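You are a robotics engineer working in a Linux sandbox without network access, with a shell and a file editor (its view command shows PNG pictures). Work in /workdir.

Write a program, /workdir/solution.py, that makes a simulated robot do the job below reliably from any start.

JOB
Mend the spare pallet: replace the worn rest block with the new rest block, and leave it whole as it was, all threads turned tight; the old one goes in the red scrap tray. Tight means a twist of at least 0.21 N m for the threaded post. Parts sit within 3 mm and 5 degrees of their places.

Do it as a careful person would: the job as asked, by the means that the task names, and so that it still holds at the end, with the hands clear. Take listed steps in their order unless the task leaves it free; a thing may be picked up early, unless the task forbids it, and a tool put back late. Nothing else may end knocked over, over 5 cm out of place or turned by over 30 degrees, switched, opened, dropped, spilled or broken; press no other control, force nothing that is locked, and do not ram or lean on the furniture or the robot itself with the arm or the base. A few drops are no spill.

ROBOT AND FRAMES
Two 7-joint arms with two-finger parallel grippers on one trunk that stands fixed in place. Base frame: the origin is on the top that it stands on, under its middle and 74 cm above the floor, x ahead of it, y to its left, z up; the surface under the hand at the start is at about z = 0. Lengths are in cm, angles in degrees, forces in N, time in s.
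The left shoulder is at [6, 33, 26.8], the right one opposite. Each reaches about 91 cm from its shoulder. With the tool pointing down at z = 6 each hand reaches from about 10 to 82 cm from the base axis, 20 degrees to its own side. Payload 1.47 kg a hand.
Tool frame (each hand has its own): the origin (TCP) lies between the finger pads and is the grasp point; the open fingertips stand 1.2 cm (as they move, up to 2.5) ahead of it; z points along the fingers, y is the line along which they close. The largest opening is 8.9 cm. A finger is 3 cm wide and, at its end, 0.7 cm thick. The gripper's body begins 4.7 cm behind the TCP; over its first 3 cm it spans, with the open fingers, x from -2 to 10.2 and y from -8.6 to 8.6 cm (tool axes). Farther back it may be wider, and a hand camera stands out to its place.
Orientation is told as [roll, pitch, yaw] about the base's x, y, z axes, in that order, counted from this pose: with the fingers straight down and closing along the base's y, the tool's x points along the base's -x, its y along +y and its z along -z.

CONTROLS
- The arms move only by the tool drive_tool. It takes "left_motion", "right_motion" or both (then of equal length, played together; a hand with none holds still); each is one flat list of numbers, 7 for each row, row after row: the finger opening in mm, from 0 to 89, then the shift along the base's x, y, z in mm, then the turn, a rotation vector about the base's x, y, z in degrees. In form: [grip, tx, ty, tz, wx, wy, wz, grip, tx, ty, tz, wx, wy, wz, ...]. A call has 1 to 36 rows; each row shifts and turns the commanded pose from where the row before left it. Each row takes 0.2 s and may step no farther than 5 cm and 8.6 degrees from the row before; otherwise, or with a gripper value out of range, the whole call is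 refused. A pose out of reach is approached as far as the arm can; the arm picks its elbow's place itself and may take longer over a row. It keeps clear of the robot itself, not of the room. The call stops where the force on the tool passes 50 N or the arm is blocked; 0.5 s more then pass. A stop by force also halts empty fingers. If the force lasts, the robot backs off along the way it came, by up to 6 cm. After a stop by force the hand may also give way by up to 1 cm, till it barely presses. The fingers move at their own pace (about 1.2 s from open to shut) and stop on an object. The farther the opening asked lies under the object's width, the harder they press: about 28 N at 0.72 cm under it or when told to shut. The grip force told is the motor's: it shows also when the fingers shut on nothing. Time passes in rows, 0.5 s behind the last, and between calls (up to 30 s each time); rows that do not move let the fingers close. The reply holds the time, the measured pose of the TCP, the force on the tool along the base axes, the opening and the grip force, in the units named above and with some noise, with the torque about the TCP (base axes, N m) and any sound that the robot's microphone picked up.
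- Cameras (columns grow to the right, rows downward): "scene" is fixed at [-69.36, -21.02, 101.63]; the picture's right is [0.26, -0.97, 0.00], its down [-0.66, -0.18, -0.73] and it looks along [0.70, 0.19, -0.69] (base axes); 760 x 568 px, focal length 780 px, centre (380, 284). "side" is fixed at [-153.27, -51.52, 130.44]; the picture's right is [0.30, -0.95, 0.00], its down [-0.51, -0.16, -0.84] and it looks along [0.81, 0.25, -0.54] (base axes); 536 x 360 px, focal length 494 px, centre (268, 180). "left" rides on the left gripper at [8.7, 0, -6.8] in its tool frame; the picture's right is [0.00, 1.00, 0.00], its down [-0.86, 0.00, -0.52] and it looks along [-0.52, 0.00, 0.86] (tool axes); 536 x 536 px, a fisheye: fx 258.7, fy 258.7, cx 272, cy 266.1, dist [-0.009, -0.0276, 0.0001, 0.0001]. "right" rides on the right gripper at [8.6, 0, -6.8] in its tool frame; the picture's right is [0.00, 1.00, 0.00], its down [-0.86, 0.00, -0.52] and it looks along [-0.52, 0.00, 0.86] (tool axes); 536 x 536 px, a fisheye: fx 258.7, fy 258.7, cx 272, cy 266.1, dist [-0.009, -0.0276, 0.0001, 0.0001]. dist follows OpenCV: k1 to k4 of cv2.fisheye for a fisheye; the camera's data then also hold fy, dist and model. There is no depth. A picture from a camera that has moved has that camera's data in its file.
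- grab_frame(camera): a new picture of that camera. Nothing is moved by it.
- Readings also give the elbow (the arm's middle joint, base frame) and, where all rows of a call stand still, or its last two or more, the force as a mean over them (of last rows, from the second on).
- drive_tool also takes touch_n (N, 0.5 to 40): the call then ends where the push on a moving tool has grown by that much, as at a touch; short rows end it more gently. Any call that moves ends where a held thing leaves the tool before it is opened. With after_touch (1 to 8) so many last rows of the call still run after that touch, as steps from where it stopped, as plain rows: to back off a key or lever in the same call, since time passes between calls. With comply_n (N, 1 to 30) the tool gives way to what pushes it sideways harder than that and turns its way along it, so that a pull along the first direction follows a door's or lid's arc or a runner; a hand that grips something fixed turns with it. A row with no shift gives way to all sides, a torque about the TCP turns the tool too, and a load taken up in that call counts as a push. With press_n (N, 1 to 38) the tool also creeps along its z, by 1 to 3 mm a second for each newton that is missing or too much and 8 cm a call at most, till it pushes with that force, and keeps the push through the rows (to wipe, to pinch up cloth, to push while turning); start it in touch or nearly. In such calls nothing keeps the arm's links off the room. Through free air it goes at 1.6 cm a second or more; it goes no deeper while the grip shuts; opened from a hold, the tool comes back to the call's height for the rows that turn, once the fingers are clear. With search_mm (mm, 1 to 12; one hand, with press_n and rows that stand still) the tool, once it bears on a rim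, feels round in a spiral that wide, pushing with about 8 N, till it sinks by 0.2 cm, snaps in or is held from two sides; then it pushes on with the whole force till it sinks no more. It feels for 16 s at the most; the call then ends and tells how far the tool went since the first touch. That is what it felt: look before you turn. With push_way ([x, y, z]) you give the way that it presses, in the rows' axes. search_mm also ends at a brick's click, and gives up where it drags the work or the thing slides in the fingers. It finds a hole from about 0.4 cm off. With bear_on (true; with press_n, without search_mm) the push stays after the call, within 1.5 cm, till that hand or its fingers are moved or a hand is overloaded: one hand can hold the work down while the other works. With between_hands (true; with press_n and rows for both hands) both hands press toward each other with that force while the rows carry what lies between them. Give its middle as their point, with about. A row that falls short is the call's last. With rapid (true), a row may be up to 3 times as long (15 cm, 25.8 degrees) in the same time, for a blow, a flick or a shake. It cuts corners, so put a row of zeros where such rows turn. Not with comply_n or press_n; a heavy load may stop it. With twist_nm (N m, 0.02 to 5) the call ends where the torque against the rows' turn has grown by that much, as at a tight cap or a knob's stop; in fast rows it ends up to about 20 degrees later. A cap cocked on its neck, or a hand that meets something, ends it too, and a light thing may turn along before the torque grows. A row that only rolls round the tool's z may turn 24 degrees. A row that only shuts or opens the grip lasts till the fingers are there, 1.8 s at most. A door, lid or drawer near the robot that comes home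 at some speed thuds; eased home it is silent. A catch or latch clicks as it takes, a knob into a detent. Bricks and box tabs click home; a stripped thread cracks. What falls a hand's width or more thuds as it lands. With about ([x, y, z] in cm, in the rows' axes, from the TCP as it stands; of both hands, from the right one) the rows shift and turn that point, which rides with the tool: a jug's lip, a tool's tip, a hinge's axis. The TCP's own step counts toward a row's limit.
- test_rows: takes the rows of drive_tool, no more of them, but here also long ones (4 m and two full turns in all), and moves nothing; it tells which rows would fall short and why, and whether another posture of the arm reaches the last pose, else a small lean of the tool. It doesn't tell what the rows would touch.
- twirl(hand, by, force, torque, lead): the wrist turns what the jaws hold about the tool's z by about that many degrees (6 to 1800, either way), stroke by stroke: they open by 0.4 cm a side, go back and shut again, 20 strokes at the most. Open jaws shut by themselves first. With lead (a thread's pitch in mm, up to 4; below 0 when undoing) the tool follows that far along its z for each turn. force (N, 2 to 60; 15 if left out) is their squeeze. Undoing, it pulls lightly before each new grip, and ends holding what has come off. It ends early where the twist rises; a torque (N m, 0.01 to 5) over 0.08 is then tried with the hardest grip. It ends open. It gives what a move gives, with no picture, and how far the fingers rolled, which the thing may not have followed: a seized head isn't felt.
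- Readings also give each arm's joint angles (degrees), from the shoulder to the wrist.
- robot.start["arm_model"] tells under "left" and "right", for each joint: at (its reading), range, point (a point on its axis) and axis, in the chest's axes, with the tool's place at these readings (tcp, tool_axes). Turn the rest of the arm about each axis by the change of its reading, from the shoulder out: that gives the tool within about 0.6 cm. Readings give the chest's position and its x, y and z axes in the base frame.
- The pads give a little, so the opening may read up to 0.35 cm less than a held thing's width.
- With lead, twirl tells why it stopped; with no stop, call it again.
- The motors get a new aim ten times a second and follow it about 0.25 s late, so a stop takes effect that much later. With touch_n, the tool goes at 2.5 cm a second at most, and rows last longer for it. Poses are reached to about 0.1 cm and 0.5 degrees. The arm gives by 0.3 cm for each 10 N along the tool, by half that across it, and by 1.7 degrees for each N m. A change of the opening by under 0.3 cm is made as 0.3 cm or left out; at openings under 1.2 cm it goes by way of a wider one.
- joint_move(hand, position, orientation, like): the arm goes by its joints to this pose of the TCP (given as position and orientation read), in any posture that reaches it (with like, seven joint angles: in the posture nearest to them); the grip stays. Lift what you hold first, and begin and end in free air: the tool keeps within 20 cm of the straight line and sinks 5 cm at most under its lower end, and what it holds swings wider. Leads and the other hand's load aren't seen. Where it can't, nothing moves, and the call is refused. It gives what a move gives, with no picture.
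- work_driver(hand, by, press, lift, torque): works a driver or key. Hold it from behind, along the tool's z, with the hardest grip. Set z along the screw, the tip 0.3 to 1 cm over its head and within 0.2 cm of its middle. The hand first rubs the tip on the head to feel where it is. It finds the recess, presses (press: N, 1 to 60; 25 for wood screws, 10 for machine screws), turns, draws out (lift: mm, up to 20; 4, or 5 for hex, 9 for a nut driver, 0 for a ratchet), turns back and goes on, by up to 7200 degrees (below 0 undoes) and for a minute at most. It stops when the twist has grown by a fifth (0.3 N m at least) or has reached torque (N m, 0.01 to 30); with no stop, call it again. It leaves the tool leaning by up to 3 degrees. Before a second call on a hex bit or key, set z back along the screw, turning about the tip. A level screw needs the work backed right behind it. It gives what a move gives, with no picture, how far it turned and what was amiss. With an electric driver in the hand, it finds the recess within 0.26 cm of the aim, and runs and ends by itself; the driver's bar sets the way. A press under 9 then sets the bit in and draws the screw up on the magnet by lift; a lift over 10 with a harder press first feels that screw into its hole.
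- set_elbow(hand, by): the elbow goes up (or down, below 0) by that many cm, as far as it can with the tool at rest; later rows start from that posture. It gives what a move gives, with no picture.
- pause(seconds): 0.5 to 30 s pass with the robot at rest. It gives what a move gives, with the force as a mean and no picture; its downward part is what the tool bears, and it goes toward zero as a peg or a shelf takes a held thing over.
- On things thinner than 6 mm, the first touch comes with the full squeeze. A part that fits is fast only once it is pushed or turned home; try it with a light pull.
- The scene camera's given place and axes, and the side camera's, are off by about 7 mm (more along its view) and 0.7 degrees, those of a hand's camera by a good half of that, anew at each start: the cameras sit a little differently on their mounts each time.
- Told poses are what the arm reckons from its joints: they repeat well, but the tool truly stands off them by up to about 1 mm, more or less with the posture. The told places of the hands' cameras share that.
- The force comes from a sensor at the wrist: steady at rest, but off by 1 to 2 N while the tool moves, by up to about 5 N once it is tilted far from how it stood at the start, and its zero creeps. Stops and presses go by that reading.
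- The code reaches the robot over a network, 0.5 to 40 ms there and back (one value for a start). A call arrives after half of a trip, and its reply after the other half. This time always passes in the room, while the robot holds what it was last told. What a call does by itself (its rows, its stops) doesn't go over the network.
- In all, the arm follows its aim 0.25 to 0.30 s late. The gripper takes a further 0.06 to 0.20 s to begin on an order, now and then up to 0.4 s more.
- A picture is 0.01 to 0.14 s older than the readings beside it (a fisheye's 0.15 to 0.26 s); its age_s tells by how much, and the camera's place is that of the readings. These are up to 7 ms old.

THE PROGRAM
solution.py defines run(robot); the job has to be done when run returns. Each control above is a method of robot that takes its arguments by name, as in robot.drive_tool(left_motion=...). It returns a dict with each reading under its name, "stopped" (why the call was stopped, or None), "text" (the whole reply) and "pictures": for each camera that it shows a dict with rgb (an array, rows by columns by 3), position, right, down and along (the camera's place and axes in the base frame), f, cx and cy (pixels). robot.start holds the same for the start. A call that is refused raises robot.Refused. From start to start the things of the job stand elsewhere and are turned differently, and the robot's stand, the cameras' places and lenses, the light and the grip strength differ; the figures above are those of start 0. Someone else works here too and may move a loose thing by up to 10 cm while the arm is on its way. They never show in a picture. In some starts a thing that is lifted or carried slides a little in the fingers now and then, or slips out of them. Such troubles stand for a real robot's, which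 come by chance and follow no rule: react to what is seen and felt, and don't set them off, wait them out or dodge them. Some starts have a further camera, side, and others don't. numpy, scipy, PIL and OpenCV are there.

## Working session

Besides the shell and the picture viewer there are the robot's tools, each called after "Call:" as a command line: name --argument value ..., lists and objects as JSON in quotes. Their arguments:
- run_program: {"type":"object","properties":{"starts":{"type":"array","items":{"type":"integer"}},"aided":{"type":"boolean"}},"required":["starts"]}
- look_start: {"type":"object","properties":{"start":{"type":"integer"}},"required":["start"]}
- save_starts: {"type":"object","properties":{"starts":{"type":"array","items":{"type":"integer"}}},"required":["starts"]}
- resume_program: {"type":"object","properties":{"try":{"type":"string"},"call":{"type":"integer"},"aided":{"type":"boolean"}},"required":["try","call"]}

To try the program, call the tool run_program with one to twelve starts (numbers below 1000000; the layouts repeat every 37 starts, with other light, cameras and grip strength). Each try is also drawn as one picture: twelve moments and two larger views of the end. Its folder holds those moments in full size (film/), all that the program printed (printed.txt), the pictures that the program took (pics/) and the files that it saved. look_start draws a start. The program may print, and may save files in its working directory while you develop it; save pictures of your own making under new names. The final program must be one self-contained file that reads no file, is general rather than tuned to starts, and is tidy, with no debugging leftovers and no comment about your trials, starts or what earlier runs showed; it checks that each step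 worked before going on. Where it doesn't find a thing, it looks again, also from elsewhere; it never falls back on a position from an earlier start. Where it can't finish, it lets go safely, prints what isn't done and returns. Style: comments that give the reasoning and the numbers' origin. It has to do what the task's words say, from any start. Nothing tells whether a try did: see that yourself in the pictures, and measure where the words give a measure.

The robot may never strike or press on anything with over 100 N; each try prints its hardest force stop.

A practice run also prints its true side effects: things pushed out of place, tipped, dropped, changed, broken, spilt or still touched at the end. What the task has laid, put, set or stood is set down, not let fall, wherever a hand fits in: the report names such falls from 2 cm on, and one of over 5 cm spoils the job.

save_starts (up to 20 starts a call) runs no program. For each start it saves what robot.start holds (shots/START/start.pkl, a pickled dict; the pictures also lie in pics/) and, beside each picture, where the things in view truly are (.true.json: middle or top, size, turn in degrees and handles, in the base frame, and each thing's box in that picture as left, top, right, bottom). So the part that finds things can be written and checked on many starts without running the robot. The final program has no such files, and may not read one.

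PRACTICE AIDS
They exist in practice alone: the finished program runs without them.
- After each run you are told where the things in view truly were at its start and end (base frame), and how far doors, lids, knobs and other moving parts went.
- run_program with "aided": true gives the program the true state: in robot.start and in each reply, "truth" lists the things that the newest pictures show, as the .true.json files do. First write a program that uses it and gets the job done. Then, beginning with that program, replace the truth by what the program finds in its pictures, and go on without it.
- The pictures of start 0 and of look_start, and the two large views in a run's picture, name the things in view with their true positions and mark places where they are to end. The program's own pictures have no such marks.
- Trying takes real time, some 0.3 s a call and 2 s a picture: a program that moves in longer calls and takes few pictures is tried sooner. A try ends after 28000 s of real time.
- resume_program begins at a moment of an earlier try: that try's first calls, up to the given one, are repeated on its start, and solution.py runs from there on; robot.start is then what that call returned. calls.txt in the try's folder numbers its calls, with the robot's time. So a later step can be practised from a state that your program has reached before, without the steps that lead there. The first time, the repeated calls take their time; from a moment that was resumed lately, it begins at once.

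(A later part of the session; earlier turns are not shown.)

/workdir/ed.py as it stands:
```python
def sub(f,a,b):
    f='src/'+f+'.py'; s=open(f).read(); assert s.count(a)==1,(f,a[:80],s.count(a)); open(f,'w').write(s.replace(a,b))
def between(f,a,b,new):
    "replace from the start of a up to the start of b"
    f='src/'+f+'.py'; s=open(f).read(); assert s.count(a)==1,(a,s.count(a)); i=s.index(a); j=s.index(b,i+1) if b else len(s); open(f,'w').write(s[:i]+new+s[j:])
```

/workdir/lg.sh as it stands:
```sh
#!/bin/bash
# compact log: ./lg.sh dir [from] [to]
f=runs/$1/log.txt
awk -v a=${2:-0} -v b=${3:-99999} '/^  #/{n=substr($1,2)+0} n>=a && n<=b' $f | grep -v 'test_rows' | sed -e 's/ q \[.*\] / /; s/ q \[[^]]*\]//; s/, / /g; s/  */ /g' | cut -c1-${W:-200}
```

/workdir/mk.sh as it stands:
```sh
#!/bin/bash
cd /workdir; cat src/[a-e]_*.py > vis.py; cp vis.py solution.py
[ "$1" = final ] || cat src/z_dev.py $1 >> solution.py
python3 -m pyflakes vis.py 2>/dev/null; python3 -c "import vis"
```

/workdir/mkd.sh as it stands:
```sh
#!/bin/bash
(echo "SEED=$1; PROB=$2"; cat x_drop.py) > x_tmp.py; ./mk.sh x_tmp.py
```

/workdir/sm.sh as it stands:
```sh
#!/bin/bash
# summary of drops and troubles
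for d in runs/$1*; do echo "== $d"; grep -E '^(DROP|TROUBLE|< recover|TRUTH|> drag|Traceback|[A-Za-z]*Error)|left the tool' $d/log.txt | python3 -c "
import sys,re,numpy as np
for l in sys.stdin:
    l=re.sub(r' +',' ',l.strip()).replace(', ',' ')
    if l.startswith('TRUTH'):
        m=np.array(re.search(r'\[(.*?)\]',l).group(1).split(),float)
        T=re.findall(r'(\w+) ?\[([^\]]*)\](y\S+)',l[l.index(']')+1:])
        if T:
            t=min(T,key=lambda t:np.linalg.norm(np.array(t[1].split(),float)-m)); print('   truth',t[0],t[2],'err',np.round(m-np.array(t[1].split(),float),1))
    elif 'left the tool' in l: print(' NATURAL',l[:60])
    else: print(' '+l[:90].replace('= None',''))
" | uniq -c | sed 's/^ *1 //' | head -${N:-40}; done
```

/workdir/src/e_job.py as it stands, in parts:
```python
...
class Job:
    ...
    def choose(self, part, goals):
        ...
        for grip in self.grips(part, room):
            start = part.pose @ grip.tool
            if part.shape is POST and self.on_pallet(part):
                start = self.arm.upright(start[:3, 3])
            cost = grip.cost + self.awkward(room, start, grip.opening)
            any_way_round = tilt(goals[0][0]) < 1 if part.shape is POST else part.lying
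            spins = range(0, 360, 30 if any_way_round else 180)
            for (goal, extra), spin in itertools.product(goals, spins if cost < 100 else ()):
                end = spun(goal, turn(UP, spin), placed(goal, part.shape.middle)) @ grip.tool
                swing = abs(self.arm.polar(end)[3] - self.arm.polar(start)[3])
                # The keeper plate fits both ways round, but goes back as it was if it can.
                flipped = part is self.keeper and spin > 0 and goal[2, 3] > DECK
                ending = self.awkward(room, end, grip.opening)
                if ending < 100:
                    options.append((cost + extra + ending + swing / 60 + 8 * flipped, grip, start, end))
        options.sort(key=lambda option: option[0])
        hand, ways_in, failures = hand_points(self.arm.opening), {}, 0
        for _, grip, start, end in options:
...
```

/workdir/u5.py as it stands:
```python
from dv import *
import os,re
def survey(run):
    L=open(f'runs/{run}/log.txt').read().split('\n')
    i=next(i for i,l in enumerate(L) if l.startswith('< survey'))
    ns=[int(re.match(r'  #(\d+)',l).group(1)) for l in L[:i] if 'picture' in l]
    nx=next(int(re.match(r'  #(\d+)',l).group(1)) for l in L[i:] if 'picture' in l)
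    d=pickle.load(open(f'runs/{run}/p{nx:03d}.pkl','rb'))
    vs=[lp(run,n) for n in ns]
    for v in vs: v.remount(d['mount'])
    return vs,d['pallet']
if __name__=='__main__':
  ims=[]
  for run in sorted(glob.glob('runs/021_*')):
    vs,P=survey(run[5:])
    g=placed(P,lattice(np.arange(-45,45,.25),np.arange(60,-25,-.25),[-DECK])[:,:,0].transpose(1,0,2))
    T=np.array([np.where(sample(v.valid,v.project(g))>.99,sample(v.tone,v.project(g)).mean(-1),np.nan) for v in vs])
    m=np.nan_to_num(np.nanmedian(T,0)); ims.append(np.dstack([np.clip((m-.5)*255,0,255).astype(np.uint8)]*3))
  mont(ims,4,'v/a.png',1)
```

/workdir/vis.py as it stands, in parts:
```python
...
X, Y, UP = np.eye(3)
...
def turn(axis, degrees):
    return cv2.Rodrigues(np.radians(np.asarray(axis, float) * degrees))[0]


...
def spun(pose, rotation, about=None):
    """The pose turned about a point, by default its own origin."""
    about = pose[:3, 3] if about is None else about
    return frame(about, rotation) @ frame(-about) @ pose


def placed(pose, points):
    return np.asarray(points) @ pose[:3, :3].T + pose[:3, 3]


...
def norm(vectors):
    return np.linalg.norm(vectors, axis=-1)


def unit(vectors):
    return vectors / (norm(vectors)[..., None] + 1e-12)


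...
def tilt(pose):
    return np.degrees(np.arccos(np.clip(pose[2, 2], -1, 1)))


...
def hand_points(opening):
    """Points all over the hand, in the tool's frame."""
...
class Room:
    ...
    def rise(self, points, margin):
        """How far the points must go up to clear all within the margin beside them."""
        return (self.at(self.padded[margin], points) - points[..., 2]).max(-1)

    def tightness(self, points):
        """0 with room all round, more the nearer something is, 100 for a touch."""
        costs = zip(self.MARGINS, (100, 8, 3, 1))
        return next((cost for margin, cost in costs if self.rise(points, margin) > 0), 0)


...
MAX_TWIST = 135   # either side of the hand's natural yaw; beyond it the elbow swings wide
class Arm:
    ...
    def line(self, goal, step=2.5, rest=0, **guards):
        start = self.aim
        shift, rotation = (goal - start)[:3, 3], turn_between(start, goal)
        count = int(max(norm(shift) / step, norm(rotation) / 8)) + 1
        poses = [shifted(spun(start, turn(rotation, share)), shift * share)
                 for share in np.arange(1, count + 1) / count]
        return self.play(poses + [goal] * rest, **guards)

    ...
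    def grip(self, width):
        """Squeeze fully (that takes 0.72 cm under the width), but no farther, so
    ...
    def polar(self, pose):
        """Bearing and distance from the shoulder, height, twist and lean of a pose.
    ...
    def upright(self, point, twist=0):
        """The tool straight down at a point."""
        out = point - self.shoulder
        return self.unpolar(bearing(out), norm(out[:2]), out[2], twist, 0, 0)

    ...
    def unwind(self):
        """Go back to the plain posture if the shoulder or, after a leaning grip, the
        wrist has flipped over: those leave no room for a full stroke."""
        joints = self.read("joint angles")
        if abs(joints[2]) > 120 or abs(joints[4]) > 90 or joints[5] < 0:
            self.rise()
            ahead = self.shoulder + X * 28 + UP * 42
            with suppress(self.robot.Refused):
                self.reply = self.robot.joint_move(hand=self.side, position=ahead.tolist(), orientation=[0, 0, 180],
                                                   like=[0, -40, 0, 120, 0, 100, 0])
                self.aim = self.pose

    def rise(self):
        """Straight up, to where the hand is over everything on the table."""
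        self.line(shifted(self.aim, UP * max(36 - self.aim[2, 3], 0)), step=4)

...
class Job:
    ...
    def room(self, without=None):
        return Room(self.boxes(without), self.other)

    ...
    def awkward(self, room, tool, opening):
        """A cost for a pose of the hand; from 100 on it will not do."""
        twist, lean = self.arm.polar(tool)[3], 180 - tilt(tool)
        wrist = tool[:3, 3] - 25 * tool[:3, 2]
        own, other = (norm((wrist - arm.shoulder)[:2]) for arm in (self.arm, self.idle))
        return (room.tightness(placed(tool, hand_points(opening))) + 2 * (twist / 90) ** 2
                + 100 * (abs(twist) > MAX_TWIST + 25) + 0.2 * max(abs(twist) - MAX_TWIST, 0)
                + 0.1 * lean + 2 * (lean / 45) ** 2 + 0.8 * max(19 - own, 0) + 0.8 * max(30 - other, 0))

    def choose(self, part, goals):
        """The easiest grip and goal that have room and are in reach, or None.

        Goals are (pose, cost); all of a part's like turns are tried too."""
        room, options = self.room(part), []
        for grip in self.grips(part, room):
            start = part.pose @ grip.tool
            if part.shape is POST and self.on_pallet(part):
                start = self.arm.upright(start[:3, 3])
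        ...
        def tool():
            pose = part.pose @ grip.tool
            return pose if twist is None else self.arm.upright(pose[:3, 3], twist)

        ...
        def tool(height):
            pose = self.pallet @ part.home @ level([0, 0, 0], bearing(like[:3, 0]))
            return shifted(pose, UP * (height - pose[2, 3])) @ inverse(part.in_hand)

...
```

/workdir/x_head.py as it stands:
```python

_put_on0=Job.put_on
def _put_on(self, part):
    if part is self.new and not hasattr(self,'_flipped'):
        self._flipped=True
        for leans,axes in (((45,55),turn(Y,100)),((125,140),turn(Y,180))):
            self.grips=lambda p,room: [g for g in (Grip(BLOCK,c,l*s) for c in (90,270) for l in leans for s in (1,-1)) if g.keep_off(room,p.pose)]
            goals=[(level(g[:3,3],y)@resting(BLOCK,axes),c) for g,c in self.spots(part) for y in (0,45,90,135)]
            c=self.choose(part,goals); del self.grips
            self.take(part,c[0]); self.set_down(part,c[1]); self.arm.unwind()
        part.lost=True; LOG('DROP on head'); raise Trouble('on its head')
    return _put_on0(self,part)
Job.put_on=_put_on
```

Call:
run_program --starts '[72,71]' --aided true

```text
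start 72: the program ran to its end; ended at 783 s after 515 calls; force stops 0; side effects: none; picture: runs/028_start72/film.png
truly, at the start (base frame, cm): new rest block middle [29.1, -47.4, 3.3], turned -58.0 degrees; keeper plate middle [27.0, -29.6, 4.1], turned -45.0 degrees; threaded post middle [22.8, -25.3, 11.5], turned -45.0 degrees; threaded post middle [31.3, -33.8, 11.5], turned -45.0 degrees; worn rest block middle [27.0, -29.6, 5.7], turned -45.0 degrees; red scrap tray top [50.1, -44.1, 0.4], turned -21.0 degrees; leaflet middle [55.2, -6.9, 13.3], turned -40.0 degrees; scrap tray middle [50.1, -44.1, 2.5], turned -21.0 degrees; spare pallet middle [30.7, -25.8, 3.0], turned -45.0 degrees; post stand middle [12.9, -8.4, 1.5], turned -73.0 degrees
truly, at the end (base frame, cm): new rest block middle [27.0, -29.6, 5.7], turned -45.0 degrees; keeper plate middle [27.1, -29.5, 4.1], turned -45.0 degrees; threaded post middle [22.8, -25.3, 11.4], turned -101.0 degrees; threaded post middle [31.3, -33.8, 11.4], turned -141.0 degrees; worn rest block middle [50.1, -43.9, 3.7], turned -81.0 degrees; red scrap tray top [50.1, -44.1, 0.4], turned -21.0 degrees; spare pallet middle [30.8, -25.8, 3.0], turned -45.0 degrees; post stand middle [12.9, -8.4, 1.5], turned -73.0 degrees; scrap tray middle [50.1, -44.1, 2.5], turned -21.0 degrees; leaflet middle [55.2, -6.9, 13.3], turned -40.0 degrees
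Trouble to put the new block on: the arm fell short.
Trouble to put the new block on: the hand could not get round it.
The pallet is mended.

start 71: the program crashed; ended at 296 s after 170 calls; force stops 0; side effects: none; picture: runs/028_start71/film.png
truly, at the start (base frame, cm): new rest block middle [21.0, 2.9, 3.3], turned -168.0 degrees; keeper plate middle [23.2, 25.0, 4.1], turned -90.0 degrees; threaded post middle [23.2, 31.0, 11.5], turned -90.0 degrees; threaded post middle [23.2, 19.0, 11.5], turned -90.0 degrees; worn rest block middle [23.2, 25.0, 5.7], turned -90.0 degrees; red scrap tray top [50.0, 1.7, 0.4], turned -60.0 degrees; leaflet middle [51.5, 37.2, 13.3], turned -96.0 degrees; scrap tray middle [50.0, 1.7, 2.5], turned -60.0 degrees; post stand middle [18.5, 46.8, 1.5], turned -83.0 degrees; spare pallet middle [28.5, 25.0, 3.0], turned -90.0 degrees
truly, at the end (base frame, cm): new rest block middle [21.0, 2.9, 3.3], turned -168.0 degrees; keeper plate middle [4.3, 58.1, 0.5], turned 90.0 degrees; threaded post middle [18.2, 58.0, 6.9], turned 3.0 degrees; threaded post middle [35.2, -1.1, 6.9], turned -118.0 degrees; worn rest block middle [50.2, 1.7, 3.7], turned 1.0 degrees; red scrap tray top [50.0, 1.7, 0.4], turned -60.0 degrees; scrap tray middle [50.0, 1.7, 2.5], turned -60.0 degrees; spare pallet middle [28.5, 25.0, 3.0], turned -90.0 degrees; leaflet middle [51.5, 37.2, 13.3], turned -96.0 degrees
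Traceback (most recent call last):
  File "solution.py", line 1759, in run
    try: _run(p)
         ~~~~^^^
  File "solution.py", line 1693, in run
    job.mend()
    ~~~~~~~~^^
  File "solution.py", line 1676, in mend
    self.attempt("put the new block on", self.put_on, self.new)
    ~~~~~~~~~~~~^^^^^^^^^^^^^^^^^^^^^^^^^^^^^^^^^^^^^^^^^^^^^^^
  File "solution.py", line 1739, in g
    try: r = f(*a, **k)
             ~^^^^^^^^^
  File "solution.py", line 1604, in attempt
    return action(*parts)
  File "solution.py", line 1778, in _put_on
    self.take(part,c[0]); self.set_down(part,c[1]); self.arm.unwind()
                   ~^^^
TypeError: 'NoneType' object is not subscriptable
```

```bash
cd /workdir && grep -B3 -A3 JOINT runs/028_start7*/log.txt | sed -e 's/, / /g; s/  */ /g; s/ F \[.* q / q /; s/None t:.*//; s/^runs.028_//; s/.log.txt//' | cut -c1-170 | head -40; n=$(grep -n "attempt put the new" runs/028_start72/log.txt | head -1 | cut -d: -f1); sed -n "$n,$((n+110))p" runs/028_start72/log.txt | grep -v "every row\|picture\|drift" | sed -e 's/, / /g; s/  */ /g; s/ F \[.* q / q /; s/None t:.*//' | cut -c1-190 | head -64
```

```text
start72-< attempt <post [ 55.04 -28.52 0. ]y179.7t0.0> = None cpu1.2
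start72-> attempt take the keeper plate off <keeper plate [ 27.09 -29.61 3.6 ]y-44.6t0.0>
start72- #129 t231.3 n4 [55.09 -28.66 35.99] [-0.3 -0.2 172.3] q [130 -6 -121 91 -5 86 16] e [13 -35 56] 
start72: #130 JOINT t234.5 [33.98 -32.99 42.0] [-0.1 0.2 179.8] q [4 -35 -3 116 -1 98 2] e [-6.41 -34.18 53.91] 
start72- #131 test_rows every row is in reach
start72- #132 test_rows every row is in reach
start72-< choose <keeper plate [ 27.09 -29.61 3.6 ]y-44.6t0.0> = (<grip w5.4 [0. 0. 2.15] lean0 c0.0> [ 20.09 -53.61 0. ]y-45.0t0.0) 
--
start72- #215 test_rows every row is in reach
start72-< let_go = None 
start72- #216 t338.4 n5 [35.22 -54.55 35.93] [-0.1 10.1 179.7] q [16 2 -59 93 -172 -78 136] e [11 -36 56] 
start72: #217 JOINT t343.4 [33.96 -32.99 41.99] [0.2 0.3 -180.0] q [4 -35 -2 116 -2 98 2] e [-6.41 -34.21 53.78] 
start72- #218 test_rows every row is in reach
start72- #219 test_rows every row is in reach
start72-< choose <new block [ 41.26 -54.55 3.91]y0.7t100.2> = (<grip w3.4 [0. 0. 4.2] lean45 c0.0> [ 38.09 -54.61 0. ]y150.0t0.0) 
> attempt put the new block on <new block [ 29.32 -47.4 0. ]y122.9t0.0>
< choose <new block [ 29.32 -47.4 0. ]y122.9t0.0> = (<grip w3.4 [0. 0. 4.2] lean45 c0.0> [ 40.39 -56.9 3.75]y-45.0t100.0) 
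> take <new block [ 29.32 -47.4 0. ]y122.9t0.0> <grip w3.4 [0. 0. 4.2] lean45 c0.0>
 #172 t285.5 n1 [50.21 -44.23 16.15] [0.1 -0.9 98.6] q [-34 2 19 126 0 52 67] e [12 -35 56] 
 #174 t288.6 n12 [32.76 -52.7 10.52] [0.1 -44.5 122.3] q [-47 20 4 116 9 88 11] e [16 -44 53] 
< confirm <new block [ 29.26 -47.5 0. ]y122.4t0.0> = 0.12 
 #176 t289.4 n1 [31.96 -51.6 9.13] [0.2 -44.7 121.9] q [-47 19 4 120 9 85 11] e [16 -44 53] 
 #177 t293.3 n17 touch_n=5 [29.22 -47.47 4.2] [0.2 -44.7 121.8] q [-48 19 7 132 10 73 10] e [16 -43 53] 
< confirm <new block [ 29.2 -47.62 0. ]y124.8t0.0> = 0.13 
 #179 t295.1 n3 [29.22 -47.47 4.2] [0.2 -44.7 121.8] q [-48 19 7 132 10 73 10] e [16 -43 53] 
 #180 t296.5 n4 touch_n=12 [29.21 -47.5 5.73] [0.2 -44.7 121.8] q [-48 17 7 131 10 76 11] e [15 -43 53] 
< take <new block [ 29.2 -47.62 0. ]y124.8t0.0 hand [3.04 0.08 2.9 ]y176.0t135.3> = None 
> set_down <new block [ 29.2 -47.62 0. ]y124.8t0.0 hand [3.04 0.08 2.9 ]y176.0t135.3> [ 40.39 -56.9 3.75]y-45.0t100.0
 #182 t300.5 n17 [37.49 -53.84 4.36] [-5.1 55.3 130.8] q [-4 41 -16 169 15 -79 25] e [29 -36 46] 
< sight_load <new block [ 29.2 -47.62 0. ]y124.8t0.0 hand [2.95 0.08 3.02]y176.1t135.3> = view 
 #184 t301.4 n1 [37.49 -53.84 4.55] [-5.1 55.3 130.8] q [-4 40 -16 169 15 -78 25] e [29 -36 46] 
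 #185 t303.2 n11 touch_n=3 [37.53 -53.88 3.34] [-5.1 55.2 130.8] q [-4 44 -16 168 15 -80 26] e [30 -36 44] STOP row 6 (right hand): the force on the tool changed by as much as was asked; the
> release <new block [ 29.2 -47.62 0. ]y124.8t0.0 hand [2.95 0.08 3.02]y176.1t135.3> 3.75
 #186 t304.3 n1 [37.53 -53.88 3.33] [-5.9 55.4 130.1] q [-5 44 -16 168 15 -81 26] e [30 -36 44] 
 #187 t307.5 n8 [32.88 -49.53 7.75] [-5.2 55.2 130.5] q [77 118 -72 181 -26 -85 133] e [17 -10 12] 
TROUBLE the arm fell short
!! release the arm fell short
!! set_down the arm fell short
> let_go
 #188 t308.2 n1 [32.89 -49.53 7.75] [-5.1 55.1 130.6] q [77 118 -72 181 -26 -86 133] e [17 -10 12] 
 #189 t308.9 n13 touch_n=15 [32.87 -49.54 7.85] [-5.1 55.0 130.6] q [76 118 -72 181 -27 -86 132] e [17 -10 12] 
TROUBLE the arm fell short
< let_go = None 
 #190 t311.1 n8 [32.79 -49.47 36.07] [-5.2 55.0 130.5] q [60 76 -155 151 -106 -77 118] e [21 -10 39] 
 #191 test_rows right hand would fall short: row 12 (row 12: joint 2 4 6 at its end (1 is at the shoulder); short by 6.9 cm and 0.0 degrees; another posture of the arm reaches the last pose)
 #192 test_rows right hand would fall short: row 12 (row 12: joint 2 4 6 at its end (1 is at the shoulder); short by 6.9 cm and 0.0 degrees; another posture of the arm reaches the last pose)
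 #193 test_rows right hand would fall short: row 12 (row 12: joint 2 4 6 at its end (1 is at the shoulder); short by 6.9 cm and 0.0 degrees; another posture of the arm reaches the last pose)
< choose <new block [ 40.39 -56.9 4.04]y-44.4t100.0> = None 
< choose <new block [ 40.39 -56.9 4.04]y-44.4t100.0> = (<grip w3.4 [0. 0. 3.3] lean90 c0.0> [ 41.34 -54.61 3.76]y0.6t100.0) 
> take <new block [ 40.39 -56.9 4.04]y-44.4t100.0> <grip w3.4 [0. 0. 3.3] lean90 c0.0>
 #196 t312.3 n1 [32.83 -49.46 36.03] [-5.1 55.0 130.6] q [60 76 -155 151 -106 -77 118] e [22 -11 39] 
 #198 t314.7 n9 [36.94 -53.49 12.39] [-0.2 9.9 134.9] q [33 64 -100 132 -107 -74 125] e [31 -23 40] 
 #199 ELBOW t316.2 [36.94 -53.48 12.4] [-0.3 9.9 134.9] q [27 20 -71 125 -152 -42 164] e [18.49 -32.2 53.82] 
< confirm <new block [ 40.58 -56.79 4.04]y-43.0t100.0> = 0.21 
 #201 t317.1 n1 [37.27 -53.71 10.42] [-0.1 9.9 136.5] q [22 22 -66 125 -148 -40 159] e [20 -33 53] 
 #202 t320.8 n16 touch_n=5 [38.11 -54.52 3.59] [-0.1 9.9 136.5] q [10 30 -56 128 -132 -33 142] e [24 -34 51] 
 #203 t322.6 n3 [38.11 -54.52 3.6] [-0.1 9.9 136.5] q [10 30 -56 128 -132 -33 142] e [24 -34 51] 
 #204 t323.9 n4 touch_n=12 [38.21 -54.51 5.1] [-0.1 10.0 136.5] q [13 30 -59 127 -134 -35 145] e [23 -34 51] 
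< take <new block [ 40.58 -56.79 4.04]y-43.0t100.0 hand [ 3.38 -0.05 0.14]y2.8t89.9> = None 
> set_down <new block [ 40.58 -56.79 4.04]y-43.0t100.0 hand [ 3.38 -0.05 0.14]y2.8t89.9> [ 41.34 -54.61 3.76]y0.6t100.0
 #206 t326.5 n10 [37.91 -54.57 4.97] [-0.1 10.1 179.8] q [-7 25 -42 125 -137 -36 100] e [21 -38 52] 
< sight_load <new block [ 40.58 -56.79 4.04]y-43.0t100.0 hand [3.36 0.02 0.29]y-32.9t89.9> = view 
 #208 t327.4 n1 [37.93 -54.58 5.13] [-0.1 10.1 179.8] q [-7 25 -42 125 -138 -36 100] e [21 -38 52] 
 #209 t329.4 n11 touch_n=3 [37.9 -54.46 3.61] [-0.1 10.1 179.8] q [-9 26 -40 126 -135 -35 97] e [22 -39 51] STOP row 7 (right hand): the force on the tool changed by as much as was asked; th
> release <new block [ 40.58 -56.79 4.04]y-43.0t100.0 hand [3.36 0.02 0.29]y-32.9t89.9> 3.76
 #210 t330.5 n1 [37.94 -54.53 3.6] [-0.1 10.1 179.8] q [-9 26 -40 126 -135 -35 97] e [22 -39 51] 
 #211 t332.8 n9 [36.3 -54.56 12.52] [-0.1 10.1 179.8] q [4 16 -54 123 -151 -45 112] e [17 -36 54] 
< confirm <new block [ 41.26 -54.55 3.91]y0.7t100.2> = 0.06 
< release <new block [ 41.26 -54.55 3.91]y0.7t100.2> = None 
< set_down <new block [ 41.26 -54.55 3.91]y0.7t100.2> = None 
TROUBLE the hand could not get round it
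> let_go
 #213 t333.6 n1 [36.29 -54.55 12.51] [-0.1 10.1 179.8] q [4 16 -54 123 -151 -45 112] e [17 -36 54] 
 #214 t336.8 n13 touch_n=15 [35.3 -54.54 18.34] [-0.1 10.1 179.8] q [12 8 -59 119 -162 -51 123] e [14 -36 56] 
< let_go = None 
 #216 t338.4 n5 [35.22 -54.55 35.93] [-0.1 10.1 179.7] q [16 2 -59 93 -172 -78 136] e [11 -36 56] 
 #217 JOINT t343.4 [33.96 -32.99 41.99] [0.2 0.3 -180.0] q [4 -35 -2 116 -2 98 2] e [-6.41 -34.21 53.78] 
< choose <new block [ 41.26 -54.55 3.91]y0.7t100.2> = (<grip w3.4 [0. 0. 4.2] lean45 c0.0> [ 38.09 -54.61 0. ]y150.0t0.0) 
> take <new block [ 41.26 -54.55 3.91]y0.7t100.2> <grip w3.4 [0. 0. 4.2] lean45 c0.0>
```

```bash
cd /workdir && cat > e1.py <<'E'
from ed import *
between('e_job','''        twist, lean = self.arm.polar(tool)[3]''','''    def choose(''','''        twist, lean = self.arm.polar(tool)[3], 180 - tilt(tool)
        wrist = tool[:3, 3] - 25 * tool[:3, 2]
        own, other = (norm((wrist - arm.shoulder)[:2]) for arm in (self.arm, self.idle))
        # With the wrist near its shoulder the arm is folded up, and the elbow dives
        # toward the table; the more so as the fingers point outward.
        outward = max(tool[:3, 2] @ unit((tool[:3, 3] - self.arm.shoulder) * [1, 1, 0]), 0)
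        folded = max(19 + 18 * outward - own, 0)
        return (room.tightness(placed(tool, hand_points(opening)))
                + 2 * (twist / 90) ** 2 + 0.2 * max(abs(twist) - MAX_TWIST, 0) + 100 * (abs(twist) > MAX_TWIST + 25)
                + 0.1 * lean + 2 * (lean / 45) ** 2 + 0.8 * folded + 100 * (folded > 12) + 0.8 * max(30 - other, 0))

''')
sub('d_arm','''            self.rise()
            ahead =''','''            self.rise()
            with suppress(Trouble):
                self.line(self.upright(self.aim[:3, 3], self.polar(self.aim)[3]))
            ahead =''')
E
python3 e1.py; sed -i 's/self.take(part,c\[0\]); self.set_down/if not c: break\n            self.take(part,c[0]); self.set_down/' x_head.py; ./mk.sh x_head.py; python3 u9.py | cut -c1-200
```

```text
9 [-25. -13.] c7 l0 z11.70 t0 [22.  5.] c6 l0 z11.70 t0 [-11. -16.] c6 l0 z2.15 t0 new l0 z5.10 w3.4 t8 tw-75
8 [-22.  13.] c7 l0 z11.70 t0 [19.  4.] c9 l0 z11.70 t0 [28. -8.] c9 l0 z2.15 t0 new l0 z5.10 w3.4 t0 tw-60
7 [-23.  17.] c7 l0 z11.70 t0 [ 2. 19.] c9 l0 z11.70 t0 [ 33. -12.] c11 l0 z2.15 t0 new l0 z5.10 w3.4 t8 tw2
6 [-30.  -9.] c8 l0 z11.70 t0 [18. 20.] c8 l0 z11.70 t0 [-17. -17.] c6 l0 z2.15 t0 new l12 z4.86 w3.4 t0 tw15
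3 [-2. 22.] c7 l0 z11.70 t0 [ 8. 22.] c7 l0 z11.70 t0 [-11. -13.] c5 l0 z2.15 t0 new l0 z5.10 w3.4 t1 tw133
23 [-23.  16.] c7 l0 z11.70 t0 [15. 22.] c7 l0 z11.70 t0 [-26. -16.] c8 l0 z2.15 t0 new l0 z5.10 w3.4 t8 tw12
15 [-23.  -1.] c5 l0 z11.70 t0 [-2. 21.] c8 l0 z11.70 t0 [-15. -13.] c6 l0 z2.15 t0 new l12 z4.86 w3.4 t3 tw128
14 [-22.  12.] c7 l0 z11.70 t0 [10. 23.] c7 l0 z11.70 t0 [ 21. -11.] c7 l0 z2.15 t0 new l0 z5.10 w3.4 t0 tw66
13 [-4. 23.] c7 l0 z11.70 t0 [ 6. 23.] c7 l0 z11.70 t0 [ 12. -16.] c6 l0 z2.15 t1 new l0 z5.10 w3.4 t3 tw-6
12 [-23.   8.] c6 l0 z11.70 t0 [-32.   6.] c10 l0 z11.70 t0 [-12. -16.] c6 l0 z2.15 t0 new l12 z4.86 w3.4 t8 tw38
11 [-25.  -8.] c6 l0 z11.70 t0 [-0. 18.] c10 l0 z11.70 t0 [-11. -14.] c5 l0 z2.15 t0 new l0 z5.10 w3.4 t3 tw-18
1 [-23.  15.] c7 l0 z11.70 t0 [ 1. 20.] c9 l0 z11.70 t0 [-11. -14.] c5 l0 z2.15 t0 new l0 z5.10 w3.4 t8 tw-5
4 [-23.  13.] c6 l0 z11.70 t0 [21.  6.] c7 l0 z11.70 t0 [-16. -14.] c6 l0 z2.15 t0 new l24 z4.62 w3.4 t8 tw-61
34 [-33.  -5.] c8 l0 z11.70 t0 [27. 12.] c7 l0 z11.70 t0 [-29.   9.] c9 l0 z2.15 t0 new l0 z5.10 w5.4 t0 tw-15
10 [-20.  -2.] c8 l0 z11.70 t0 [13. 21.] c9 l0 z11.70 t0 [-21.  27.] c10 l0 z2.15 t1 new l0 z5.10 w5.4 t0 tw-12
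0 [-23.  10.] c6 l0 z11.70 t0 [21.  6.] c7 l0 z11.70 t0 [-16. -16.] c7 l0 z2.15 t0 new l0 z5.10 w3.4 t8 tw-31
5 [-13.  23.] c7 l0 z11.70 t0 [28. -8.] c7 l0 z11.70 t0 [ 3. 23.] c8 l0 z2.15 t1 new l0 z5.10 w3.4 t0 tw-60
2 [-16. -18.] c6 l0 z11.70 t0 [19.  4.] c9 l0 z11.70 t0 [-30.  10.] c8 l0 z2.15 t0 new l0 z5.10 w3.4 t8 tw-159
```

Call:
run_program --starts '[72,79]' --aided true

```text
start 72: the program ran to its end; ended at 837 s after 553 calls; force stops 1, the hardest at 50 N; side effects: none; picture: runs/029_start72/film.png
truly, at the start (base frame, cm): new rest block middle [29.1, -47.4, 3.3], turned -58.0 degrees; keeper plate middle [27.0, -29.6, 4.1], turned -45.0 degrees; threaded post middle [22.8, -25.3, 11.5], turned -45.0 degrees; threaded post middle [31.3, -33.8, 11.5], turned -45.0 degrees; worn rest block middle [27.0, -29.6, 5.7], turned -45.0 degrees; red scrap tray top [50.1, -44.1, 0.4], turned -21.0 degrees; leaflet middle [55.2, -6.9, 13.3], turned -40.0 degrees; scrap tray middle [50.1, -44.1, 2.5], turned -21.0 degrees; spare pallet middle [30.7, -25.8, 3.0], turned -45.0 degrees; post stand middle [12.9, -8.4, 1.5], turned -73.0 degrees
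truly, at the end (base frame, cm): new rest block middle [26.9, -29.8, 5.7], turned -45.0 degrees; keeper plate middle [26.9, -29.8, 4.1], turned -45.0 degrees; threaded post middle [22.7, -25.5, 11.4], turned -102.0 degrees; threaded post middle [31.2, -34.0, 11.4], turned -140.0 degrees; worn rest block middle [50.0, -44.3, 3.7], turned 39.0 degrees; red scrap tray top [50.1, -44.1, 0.4], turned -21.0 degrees; spare pallet middle [30.6, -26.1, 3.0], turned -45.0 degrees; scrap tray middle [50.1, -44.1, 2.5], turned -21.0 degrees; post stand middle [12.9, -8.4, 1.5], turned -73.0 degrees; leaflet middle [55.2, -6.9, 13.3], turned -40.0 degrees
Trouble to take the keeper plate off: it slipped out of the fingers.
Trouble to put the worn block in the tray: it slipped out of the fingers.
Trouble to put the new block on: on its head.
Trouble to put the keeper plate back: it slipped out of the fingers.
The pallet is mended.

start 79: the program ran to its end; ended at 501 s after 374 calls; force stops 0; side effects: none; picture: runs/029_start79/film.png
truly, at the start (base frame, cm): new rest block middle [28.9, -39.8, 3.3], turned -77.0 degrees; keeper plate middle [27.0, -22.5, 4.1], turned -45.0 degrees; threaded post middle [22.8, -18.2, 11.5], turned -45.0 degrees; threaded post middle [31.3, -26.7, 11.5], turned -45.0 degrees; worn rest block middle [27.0, -22.5, 5.7], turned -45.0 degrees; red scrap tray top [53.6, -39.4, 0.4], turned -62.0 degrees; leaflet middle [59.7, 2.0, 13.3], turned -45.0 degrees; spare pallet middle [30.7, -18.8, 3.0], turned -45.0 degrees; scrap tray middle [53.6, -39.4, 2.5], turned -62.0 degrees; post stand middle [13.3, -5.6, 1.5], turned -51.0 degrees
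truly, at the end (base frame, cm): new rest block middle [26.1, -46.4, 3.2], turned 105.0 degrees; keeper plate middle [45.1, -8.5, 0.5], turned -45.0 degrees; threaded post middle [34.1, 2.5, 6.9], turned -1.0 degrees; threaded post middle [41.1, -48.6, 6.9], turned -87.0 degrees; worn rest block middle [53.5, -39.3, 3.7], turned 28.0 degrees; red scrap tray top [53.6, -39.4, 0.4], turned -62.0 degrees; spare pallet middle [30.7, -18.8, 3.0], turned -45.0 degrees; scrap tray middle [53.6, -39.4, 2.5], turned -62.0 degrees
Trouble to put the new block on: on its head.
Trouble to put the new block on: the hand could not get round it.
Trouble to put the new block on: the hand could not get round it.
Trouble to put the new block on: the hand could not get round it.
Trouble to put the new block on: the hand could not get round it.
Trouble to put the new block on: the hand could not get round it.
Trouble to put the new block on: the hand could not get round it.
Not done: put the new block on, and all after it (the hand could not get round it).
```

```bash
cd /workdir && N=30 ./sm.sh 029; grep -n "STOP" runs/029_start72/log.txt | grep -v "as was asked\|amount asked" | cut -c1-300; n=$(grep -n "attempt put the new" runs/029_start79/log.txt | head -1 | cut -d: -f1); sed -n "$n,$((n+140))p" runs/029_start79/log.txt | grep -v "every row\|picture\|drift" | sed -e 's/, / /g; s/  */ /g; s/ F \[.* q / q /; s/None t:.*//' | cut -c1-170 | grep -v "^ #.* t[0-9]" | head -40
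```

```text
== runs/029_start72
 NATURAL #143 t253.1 n13 touch_n=12 [27.03 -29.6 10.0] [0.1 -0.2 135.
 TROUBLE it slipped out of the fingers
   truth keep y-45.0t0 err [ 0.  -0.1  0. ]
 < recover <keeper plate [ 27.04 -29.58 3.6 ]y-44.6t0.0>  cpu2.4
 TROUBLE it slipped out of the fingers
   truth worn y-46.0t14 err [-0.1 -0.  -0. ]
 < recover <worn block [ 29.62 -29.95 2.99]y-45.8t14.3>  cpu1.8
 DROP on head
 TROUBLE on its head
   truth new y90.0t99 err [0.  0.  0.1]
 < recover <new block [ 32.93 -59.91 3.81]y-91.1t99.1>  cpu2.2
 NATURAL #332 t496.2 n5 [27.15 -29.68 12.24] [-0.4 0.0 135.2] F [0.1 
 TROUBLE it slipped out of the fingers
   truth keep y-45.0t0 err [ 0. -0. -0.]
 < recover <keeper plate [ 27.01 -29.63 3.59]y-44.6t0.0>  cpu2.1
== runs/029_start79
 DROP on head
 TROUBLE on its head
   truth new y60.0t180 err [ 0.1  0.  -0. ]
 < recover <new block [ 24.12 -50.55 6.56]y-119.8t178.9>  cpu2.4
      6  TROUBLE the hand could not get round it
204:  #143 t253.1 n13 touch_n=12 [27.03, -29.6, 10.0] [0.1, -0.2, 135.6] F [-0.3, -0.4, 0.0] T -0.02 w 4.35 0.0 q [-4, -47, 17, 176, 16, 51, 42] e [-12, -30, 50] STOP row 10 (right hand): the held thing left the tool; the commanded pose is now th
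289:  #191 t315.8 n21 [29.13, -30.04, 12.04] [0.0, 0.0, 132.7] F [-0.1, -0.1, 0.2] T -0.01 w 3.52 0.1 q [-9, -44, 19, 171, 16, 53, 42] e [-10, -29, 51] STOP row 4 (right hand): the force on the tool passed its limit at 50 N (the reading
535:  #332 t496.2 n5 [27.15, -29.68, 12.24] [-0.4, 0.0, 135.2] F [0.1, -0.3, 0.3] T -0.01 w 4.35 0.0 q [-1, -50, 11, 174, 11, 56, 46] e [-13, -32, 49] STOP row 5 (right hand): the held thing left the tool; the commanded pose is now the
657:  #411 t642.2 n3 press_n=8 search_mm=4 push_way=[0, 0, -1] [31.12, -34.03, 16.87] [0.3, -1.1, -52.0] F [-1.04, -0.36, 5.88] T 0.01 w 2.96 24.7 q [-19, -46, 17, 163, 13, 61, -141] e [-10, -26, 51] STOP row 3 (right hand): it sank and bears again, or is held from two sides; the com the right tool 
> attempt put the new block on <new block [ 28.86 -39.76 0. ]y102.8t0.0>
< choose <new block [ 28.86 -39.76 0. ]y102.8t0.0> = (<grip w3.4 [0. 0. 4.2] lean45 c0.0> [ 21.71 -52.8 3.75]y-135.0t100.0) 
> take <new block [ 28.86 -39.76 0. ]y102.8t0.0> <grip w3.4 [0. 0. 4.2] lean45 c0.0>
< confirm <new block [ 28.89 -39.97 0. ]y102.7t0.0> = 0.21 
< confirm <new block [ 28.85 -40. 0. ]y104.5t0.0> = 0.05 
< take <new block [ 28.85 -40. 0. ]y104.5t0.0 hand [3. 0.06 2.95]y177.4t135.0> = None 
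> set_down <new block [ 28.85 -40. 0. ]y104.5t0.0 hand [3. 0.06 2.95]y177.4t135.0> [ 21.71 -52.8 3.75]y-135.0t100.0
< sight_load <new block [ 28.85 -40. 0. ]y104.5t0.0 hand [2.9 0.09 3.07]y177.4t135.0> = view 
> release <new block [ 28.85 -40. 0. ]y104.5t0.0 hand [2.9 0.09 3.07]y177.4t135.0> 3.75
< confirm <new block [ 21.8 -52.87 3.94]y-135.6t99.8> = 0.17 
< release <new block [ 21.8 -52.87 3.94]y-135.6t99.8> = None 
< set_down <new block [ 21.8 -52.87 3.94]y-135.6t99.8> = None 
< choose <new block [ 21.8 -52.87 3.94]y-135.6t99.8> = (<grip w5.2 [0. 0. 0.8] lean125 c3.0> [ 24.01 -50.5 6.6 ]y-120.0t180.0) 
> take <new block [ 21.8 -52.87 3.94]y-135.6t99.8> <grip w5.2 [0. 0. 0.8] lean125 c3.0>
< confirm <new block [ 21.58 -53.06 3.94]y-135.6t99.8> = 0.29 
< take <new block [ 21.58 -53.06 3.94]y-135.6t99.8 hand [ 0.67 0.02 -0.47]y-0.2t55.3> = None 
> set_down <new block [ 21.58 -53.06 3.94]y-135.6t99.8 hand [ 0.67 0.02 -0.47]y-0.2t55.3> [ 24.01 -50.5 6.6 ]y-120.0t180.0
< sight_load <new block [ 21.58 -53.06 3.94]y-135.6t99.8 hand [ 0.56 0.01 -0.18]y0.3t55.3> = view 
> release <new block [ 21.58 -53.06 3.94]y-135.6t99.8 hand [ 0.56 0.01 -0.18]y0.3t55.3> 6.60
< confirm <new block [ 24.13 -50.47 6.61]y-119.7t179.8> = 0.05 
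< release <new block [ 24.13 -50.47 6.61]y-119.7t179.8> = None 
< set_down <new block [ 24.13 -50.47 6.61]y-119.7t179.8> = None 
DROP on head
TROUBLE on its head
> let_go
< let_go = None 
> recover <new block [ 24.13 -50.47 6.61]y-119.7t179.8 LOST>
< fit_pallet = [ 27.03 -22.59 2.4 ]y-44.9t0.0 
< check_pallet = None pallet [ 27.01 -22.5 2.4 ]y-45.1t0.0 
< search = [ 24.12 -50.55 6.56]y-119.8t178.9 cpu2.0
TRUTH [ 24.16 -50.49 3.26] new [24.1 -50.5 3.3]y60.0t180 keep[45.1 -8.5 0.5]y-45.0t0 thre[34.1 2.5 6.9]y-1.0t0 thre[41.1 -48.6 6.9]y-87.0t0 worn[53.5 -39.3 3.7]y28.0t0
< recover <new block [ 24.12 -50.55 6.56]y-119.8t178.9> = None cpu2.4
< choose <new block [ 24.12 -50.55 6.56]y-119.8t178.9> = None 
< choose <new block [ 24.12 -50.55 6.56]y-119.8t178.9> = (<grip w5.2 [0. 0. 0.8] lean125 c3.0> [ 26.85 -49.64 3.75]y-75.0t100.0) 
> take <new block [ 24.12 -50.55 6.56]y-119.8t178.9> <grip w5.2 [0. 0. 0.8] lean125 c3.0>
< confirm <new block [ 24.01 -50.53 6.56]y-119.8t178.9> = 0.11 
< take <new block [ 24.01 -50.53 6.56]y-119.8t178.9 hand [ 0.73 -0.05 -0.64]y-0.4t55.2> = None 
> set_down <new block [ 24.01 -50.53 6.56]y-119.8t178.9 hand [ 0.73 -0.05 -0.64]y-0.4t55.2> [ 26.85 -49.64 3.75]y-75.0t100.0
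< sight_load <new block [ 24.01 -50.53 6.56]y-119.8t178.9 hand [ 0.86 0.08 -0.75]y-0.1t55.2> = view 
> release <new block [ 24.01 -50.53 6.56]y-119.8t178.9 hand [ 0.86 0.08 -0.75]y-0.1t55.2> 3.75
```

```bash
cd /workdir && n=$(grep -n "release <new block \[ 24.01" runs/029_start79/log.txt | head -1 | cut -d: -f1); sed -n "$n,$((n+75))p" runs/029_start79/log.txt | grep -v "every row\|picture\|drift" | sed -e 's/, / /g; s/  */ /g; s/ F \[.* q / q /; s/None t:.*//' | cut -c1-170 | head -44; echo; ./lg.sh 029_start72 184 194 | cut -c1-260
```

```text
> release <new block [ 24.01 -50.53 6.56]y-119.8t178.9 hand [ 0.86 0.08 -0.75]y-0.1t55.2> 3.75
 #235 t378.2 n1 [26.53 -48.6 3.65] [0.6 -24.7 105.2] q [-45 0 0 153 15 50 18] e [10 -37 56] 
 #236 t380.6 n9 [27.52 -52.26 11.85] [0.6 -24.7 105.2] q [-47 -7 -2 143 10 67 20] e [7 -34 57] 
< confirm <new block [ 26.81 -49.82 3.97]y-75.8t100.1> = 0.17 
< release <new block [ 26.81 -49.82 3.97]y-75.8t100.1> = None 
< set_down <new block [ 26.81 -49.82 3.97]y-75.8t100.1> = None 
TROUBLE the hand could not get round it
> let_go
 #238 t381.4 n1 [27.52 -52.25 11.84] [0.6 -24.7 105.2] q [-47 -7 -2 143 10 67 20] e [7 -34 57] 
 #239 t384.4 n12 touch_n=15 [28.35 -54.62 17.22] [0.6 -24.6 105.2] q [-47 -8 -4 134 9 77 20] e [7 -34 56] 
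< let_go = None 
 #241 test_rows right hand would fall short: row 17 (row 17: joint 4 at its end (1 is at the shoulder); short by 6.8 cm and 0.0 degrees; another posture of the arm reache
 #242 test_rows right hand would fall short: row 17 (row 17: joint 4 at its end (1 is at the shoulder); short by 6.8 cm and 0.0 degrees; another posture of the arm reache
 #243 test_rows right hand would fall short: row 17 (row 17: joint 4 at its end (1 is at the shoulder); short by 6.8 cm and 0.0 degrees; another posture of the arm reache
< choose <new block [ 26.81 -49.82 3.97]y-75.8t100.1> = None 
< choose <new block [ 26.81 -49.82 3.97]y-75.8t100.1> = (<grip w3.4 [0. 0. 3.3] lean90 c0.0> [ 26.85 -49.64 3.77]y-77.1t100.0) 
> take <new block [ 26.81 -49.82 3.97]y-75.8t100.1> <grip w3.4 [0. 0. 3.3] lean90 c0.0>
 #246 t386.2 n1 [28.34 -54.6 17.2] [0.6 -24.7 105.2] q [-47 -8 -4 134 9 77 20] e [7 -34 56] 
 #248 t388.4 n8 [25.46 -45.16 12.17] [0.2 10.2 106.3] q [-36 -54 14 177 5 49 44] e [-10 -20 48] 
< confirm <new block [ 26.78 -49.66 3.97]y-75.8t100.1> = 0.16 
 #250 t389.3 n1 [25.55 -45.33 10.24] [0.2 10.1 106.3] q [-36 -49 14 179 5 43 44] e [-9 -21 50] 
 #251 t394.1 n16 touch_n=5 [25.8 -46.47 3.4] [0.2 10.2 106.3] q [11 -34 -59 175 -71 36 92] e [-7 -40 53] 
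 #252 t395.9 n3 [25.81 -46.47 3.41] [0.2 10.2 106.3] q [11 -34 -59 175 -71 36 92] e [-7 -40 53] 
 #253 t397.1 n3 touch_n=12 [25.76 -46.45 4.83] [0.3 10.1 106.3] q [9 -40 -56 176 -67 41 88] e [-10 -40 51] 
< take <new block [ 26.78 -49.66 3.97]y-75.8t100.1 hand [ 3.38 -0.03 0.03]y122.8t90.1> = None 
> set_down <new block [ 26.78 -49.66 3.97]y-75.8t100.1 hand [ 3.38 -0.03 0.03]y122.8t90.1> [ 26.85 -49.64 3.77]y-77.1t100.0
 #255 t398.3 n3 [25.89 -46.31 4.7] [0.2 10.1 105.3] q [9 -39 -55 176 -67 41 90] e [-9 -40 51] 
 #256 ELBOW t399.7 [25.93 -46.32 4.66] [0.2 10.1 105.3] q [-19 -28 -21 179 -40 25 73] e [-3.59 -31.7 55.0] 
< sight_load <new block [ 26.78 -49.66 3.97]y-75.8t100.1 hand [3.36 0.07 0.13]y134.9t90.1> = view 
 #258 t400.7 n1 [26.02 -46.32 4.78] [0.2 10.1 104.8] q [-18 -28 -21 179 -40 25 74] e [-4 -32 55] 
 #259 t402.7 n11 touch_n=3 [26.11 -46.36 3.41] [0.2 10.1 104.8] q [-21 -22 -19 178 -43 20 76] e [-1 -32 56] STOP row 8 (right hand): the force on the tool changed by as m
> release <new block [ 26.78 -49.66 3.97]y-75.8t100.1 hand [3.36 0.07 0.13]y134.9t90.1> 3.77
 #260 t403.9 n1 [26.11 -46.37 3.41] [0.2 10.1 104.8] q [-21 -22 -19 178 -43 19 76] e [-1 -32 56] 
 #261 t406.3 n9 [25.7 -44.76 12.27] [0.2 10.1 104.8] q [-12 -54 -17 176 -27 53 69] e [-14 -30 48] 
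< confirm <new block [ 26.89 -49.56 3.87]y-77.1t100.0> = 0.04 
< release <new block [ 26.89 -49.56 3.87]y-77.1t100.0> = None 
< set_down <new block [ 26.89 -49.56 3.87]y-77.1t100.0> = None 
TROUBLE the hand could not get round it
> let_go
 #263 t407.2 n1 [25.69 -44.76 12.25] [0.2 10.1 104.8] q [-12 -54 -17 176 -27 53 69] e [-15 -30 48] 
 #264 t410.1 n12 touch_n=15 [25.46 -43.66 18.19] [0.2 10.2 104.9] q [-7 -62 -12 169 -22 68 69] e [-17 -31 45] 
< let_go = None 
 #266 test_rows right hand would fall short: row 17 (row 17: joint 4 at its end (1 is at the shoulder); short by 8.6 cm and 0.0 degrees; another posture of the arm reache
 #267 test_rows right hand would fall short: row 17 (row 17: joint 4 at its end (1 is at the shoulder); short by 8.6 cm and 0.0 degrees; another posture of the arm reache

 #184 t306.3 n1 [27.01 -29.64 14.48] [0.1 -0.1 135.1] F [-0.1 0.1 0.4] T -0.01 w 5.57 0.0 
 #185 t310.3 n17 touch_n=5 [27.04 -29.66 7.45] [0.0 0.0 135.1] F [0.12 0.0 0.1] T 0.0 w 5.57 0.1 
 #186 picture
< confirm <worn block [ 27.1 -29.62 2.4 ]y-44.1t0.0> = 0.03 
 #187 t312.1 n3 [27.06 -29.65 7.46] [0.0 0.0 135.0] F [0.44 0.36 0.26] T -0.01 w 3.39 27.4 
 #188 t313.4 n4 touch_n=12 [27.0 -29.6 9.1] [0.0 0.0 135.0] F [0.0 -0.2 -2.0] T -0.01 w 3.39 27.4 
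< take <worn block [ 27.1 -29.62 2.4 ]y-44.1t0.0 hand [ 0. -0.05 5.06]y-0.9t180.0> = None 
 #189 t314.6 n3 [27.0 -29.64 11.49] [0.0 -0.1 135.0] F [-0.1 -0.2 -2.0] T 0.0 w 3.39 27.4 
 #191 t315.8 n21 [29.13 -30.04 12.04] [0.0 0.0 132.7] F [-0.1 -0.1 0.2] T -0.01 w 3.52 0.1 STOP row 4 (right hand): the force on the tool passed its limit at 50 N (the reading
TROUBLE it slipped out of the fingers
> let_go
 #192 t317.0 n1 [29.12 -30.04 12.03] [0.0 0.0 132.7] F [-0.04 -0.03 0.39] T -0.01 w 3.52 0.0 
 #193 t320.2 n13 touch_n=15 [29.12 -30.07 18.01] [0.0 0.0 132.6] F [0.0 0.0 -0.1] T -0.01 w 3.52 0.0 
< let_go = None 
> recover <worn block [ 29.17 -30.01 6.98]y-46.4t0.0 LOST>
```

```bash
cd /workdir && cat > e1.py <<'E'
from ed import *
sub('e_job','''                end = spun(goal, turn(UP, spin), placed(goal, part.shape.middle)) @ grip.tool
''','''                turned = spun(goal, turn(UP, spin), placed(goal, part.shape.middle))
                end = turned @ grip.tool
                # What is laid down is next taken from its top, which should not face the shoulder.
                extra += 15 * max(turned[:3, 2] @ unit(self.arm.shoulder - turned[:3, 3] * [1, 1, 0]), 0)
''')
E
python3 e1.py; ./mkd.sh 2 "(0.35,0.5,0.5,0.5,0.5,0.35)"; sed -n '/def choose/,/options.sort/p' src/e_job.py
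```

```text
    def choose(self, part, goals):
        """The easiest grip and goal that have room and are in reach, or None.

        Goals are (pose, cost); all of a part's like turns are tried too."""
        room, options = self.room(part), []
        for grip in self.grips(part, room):
            start = part.pose @ grip.tool
            if part.shape is POST and self.on_pallet(part):
                start = self.arm.upright(start[:3, 3])
            cost = grip.cost + self.awkward(room, start, grip.opening)
            any_way_round = tilt(goals[0][0]) < 1 if part.shape is POST else part.lying
            spins = range(0, 360, 30 if any_way_round else 180)
            for (goal, extra), spin in itertools.product(goals, spins if cost < 100 else ()):
                turned = spun(goal, turn(UP, spin), placed(goal, part.shape.middle))
                end = turned @ grip.tool
                # What is laid down is next taken from its top, which should not face the shoulder.
                extra += 15 * max(turned[:3, 2] @ unit(self.arm.shoulder - turned[:3, 3] * [1, 1, 0]), 0)
                swing = abs(self.arm.polar(end)[3] - self.arm.polar(start)[3])
                # The keeper plate fits both ways round, but goes back as it was if it can.
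                flipped = part is self.keeper and spin > 0 and goal[2, 3] > DECK
                ending = self.awkward(room, end, grip.opening)
                if ending < 100:
                    options.append((cost + extra + ending + swing / 60 + 8 * flipped, grip, start, end))
        options.sort(key=lambda option: option[0])
```

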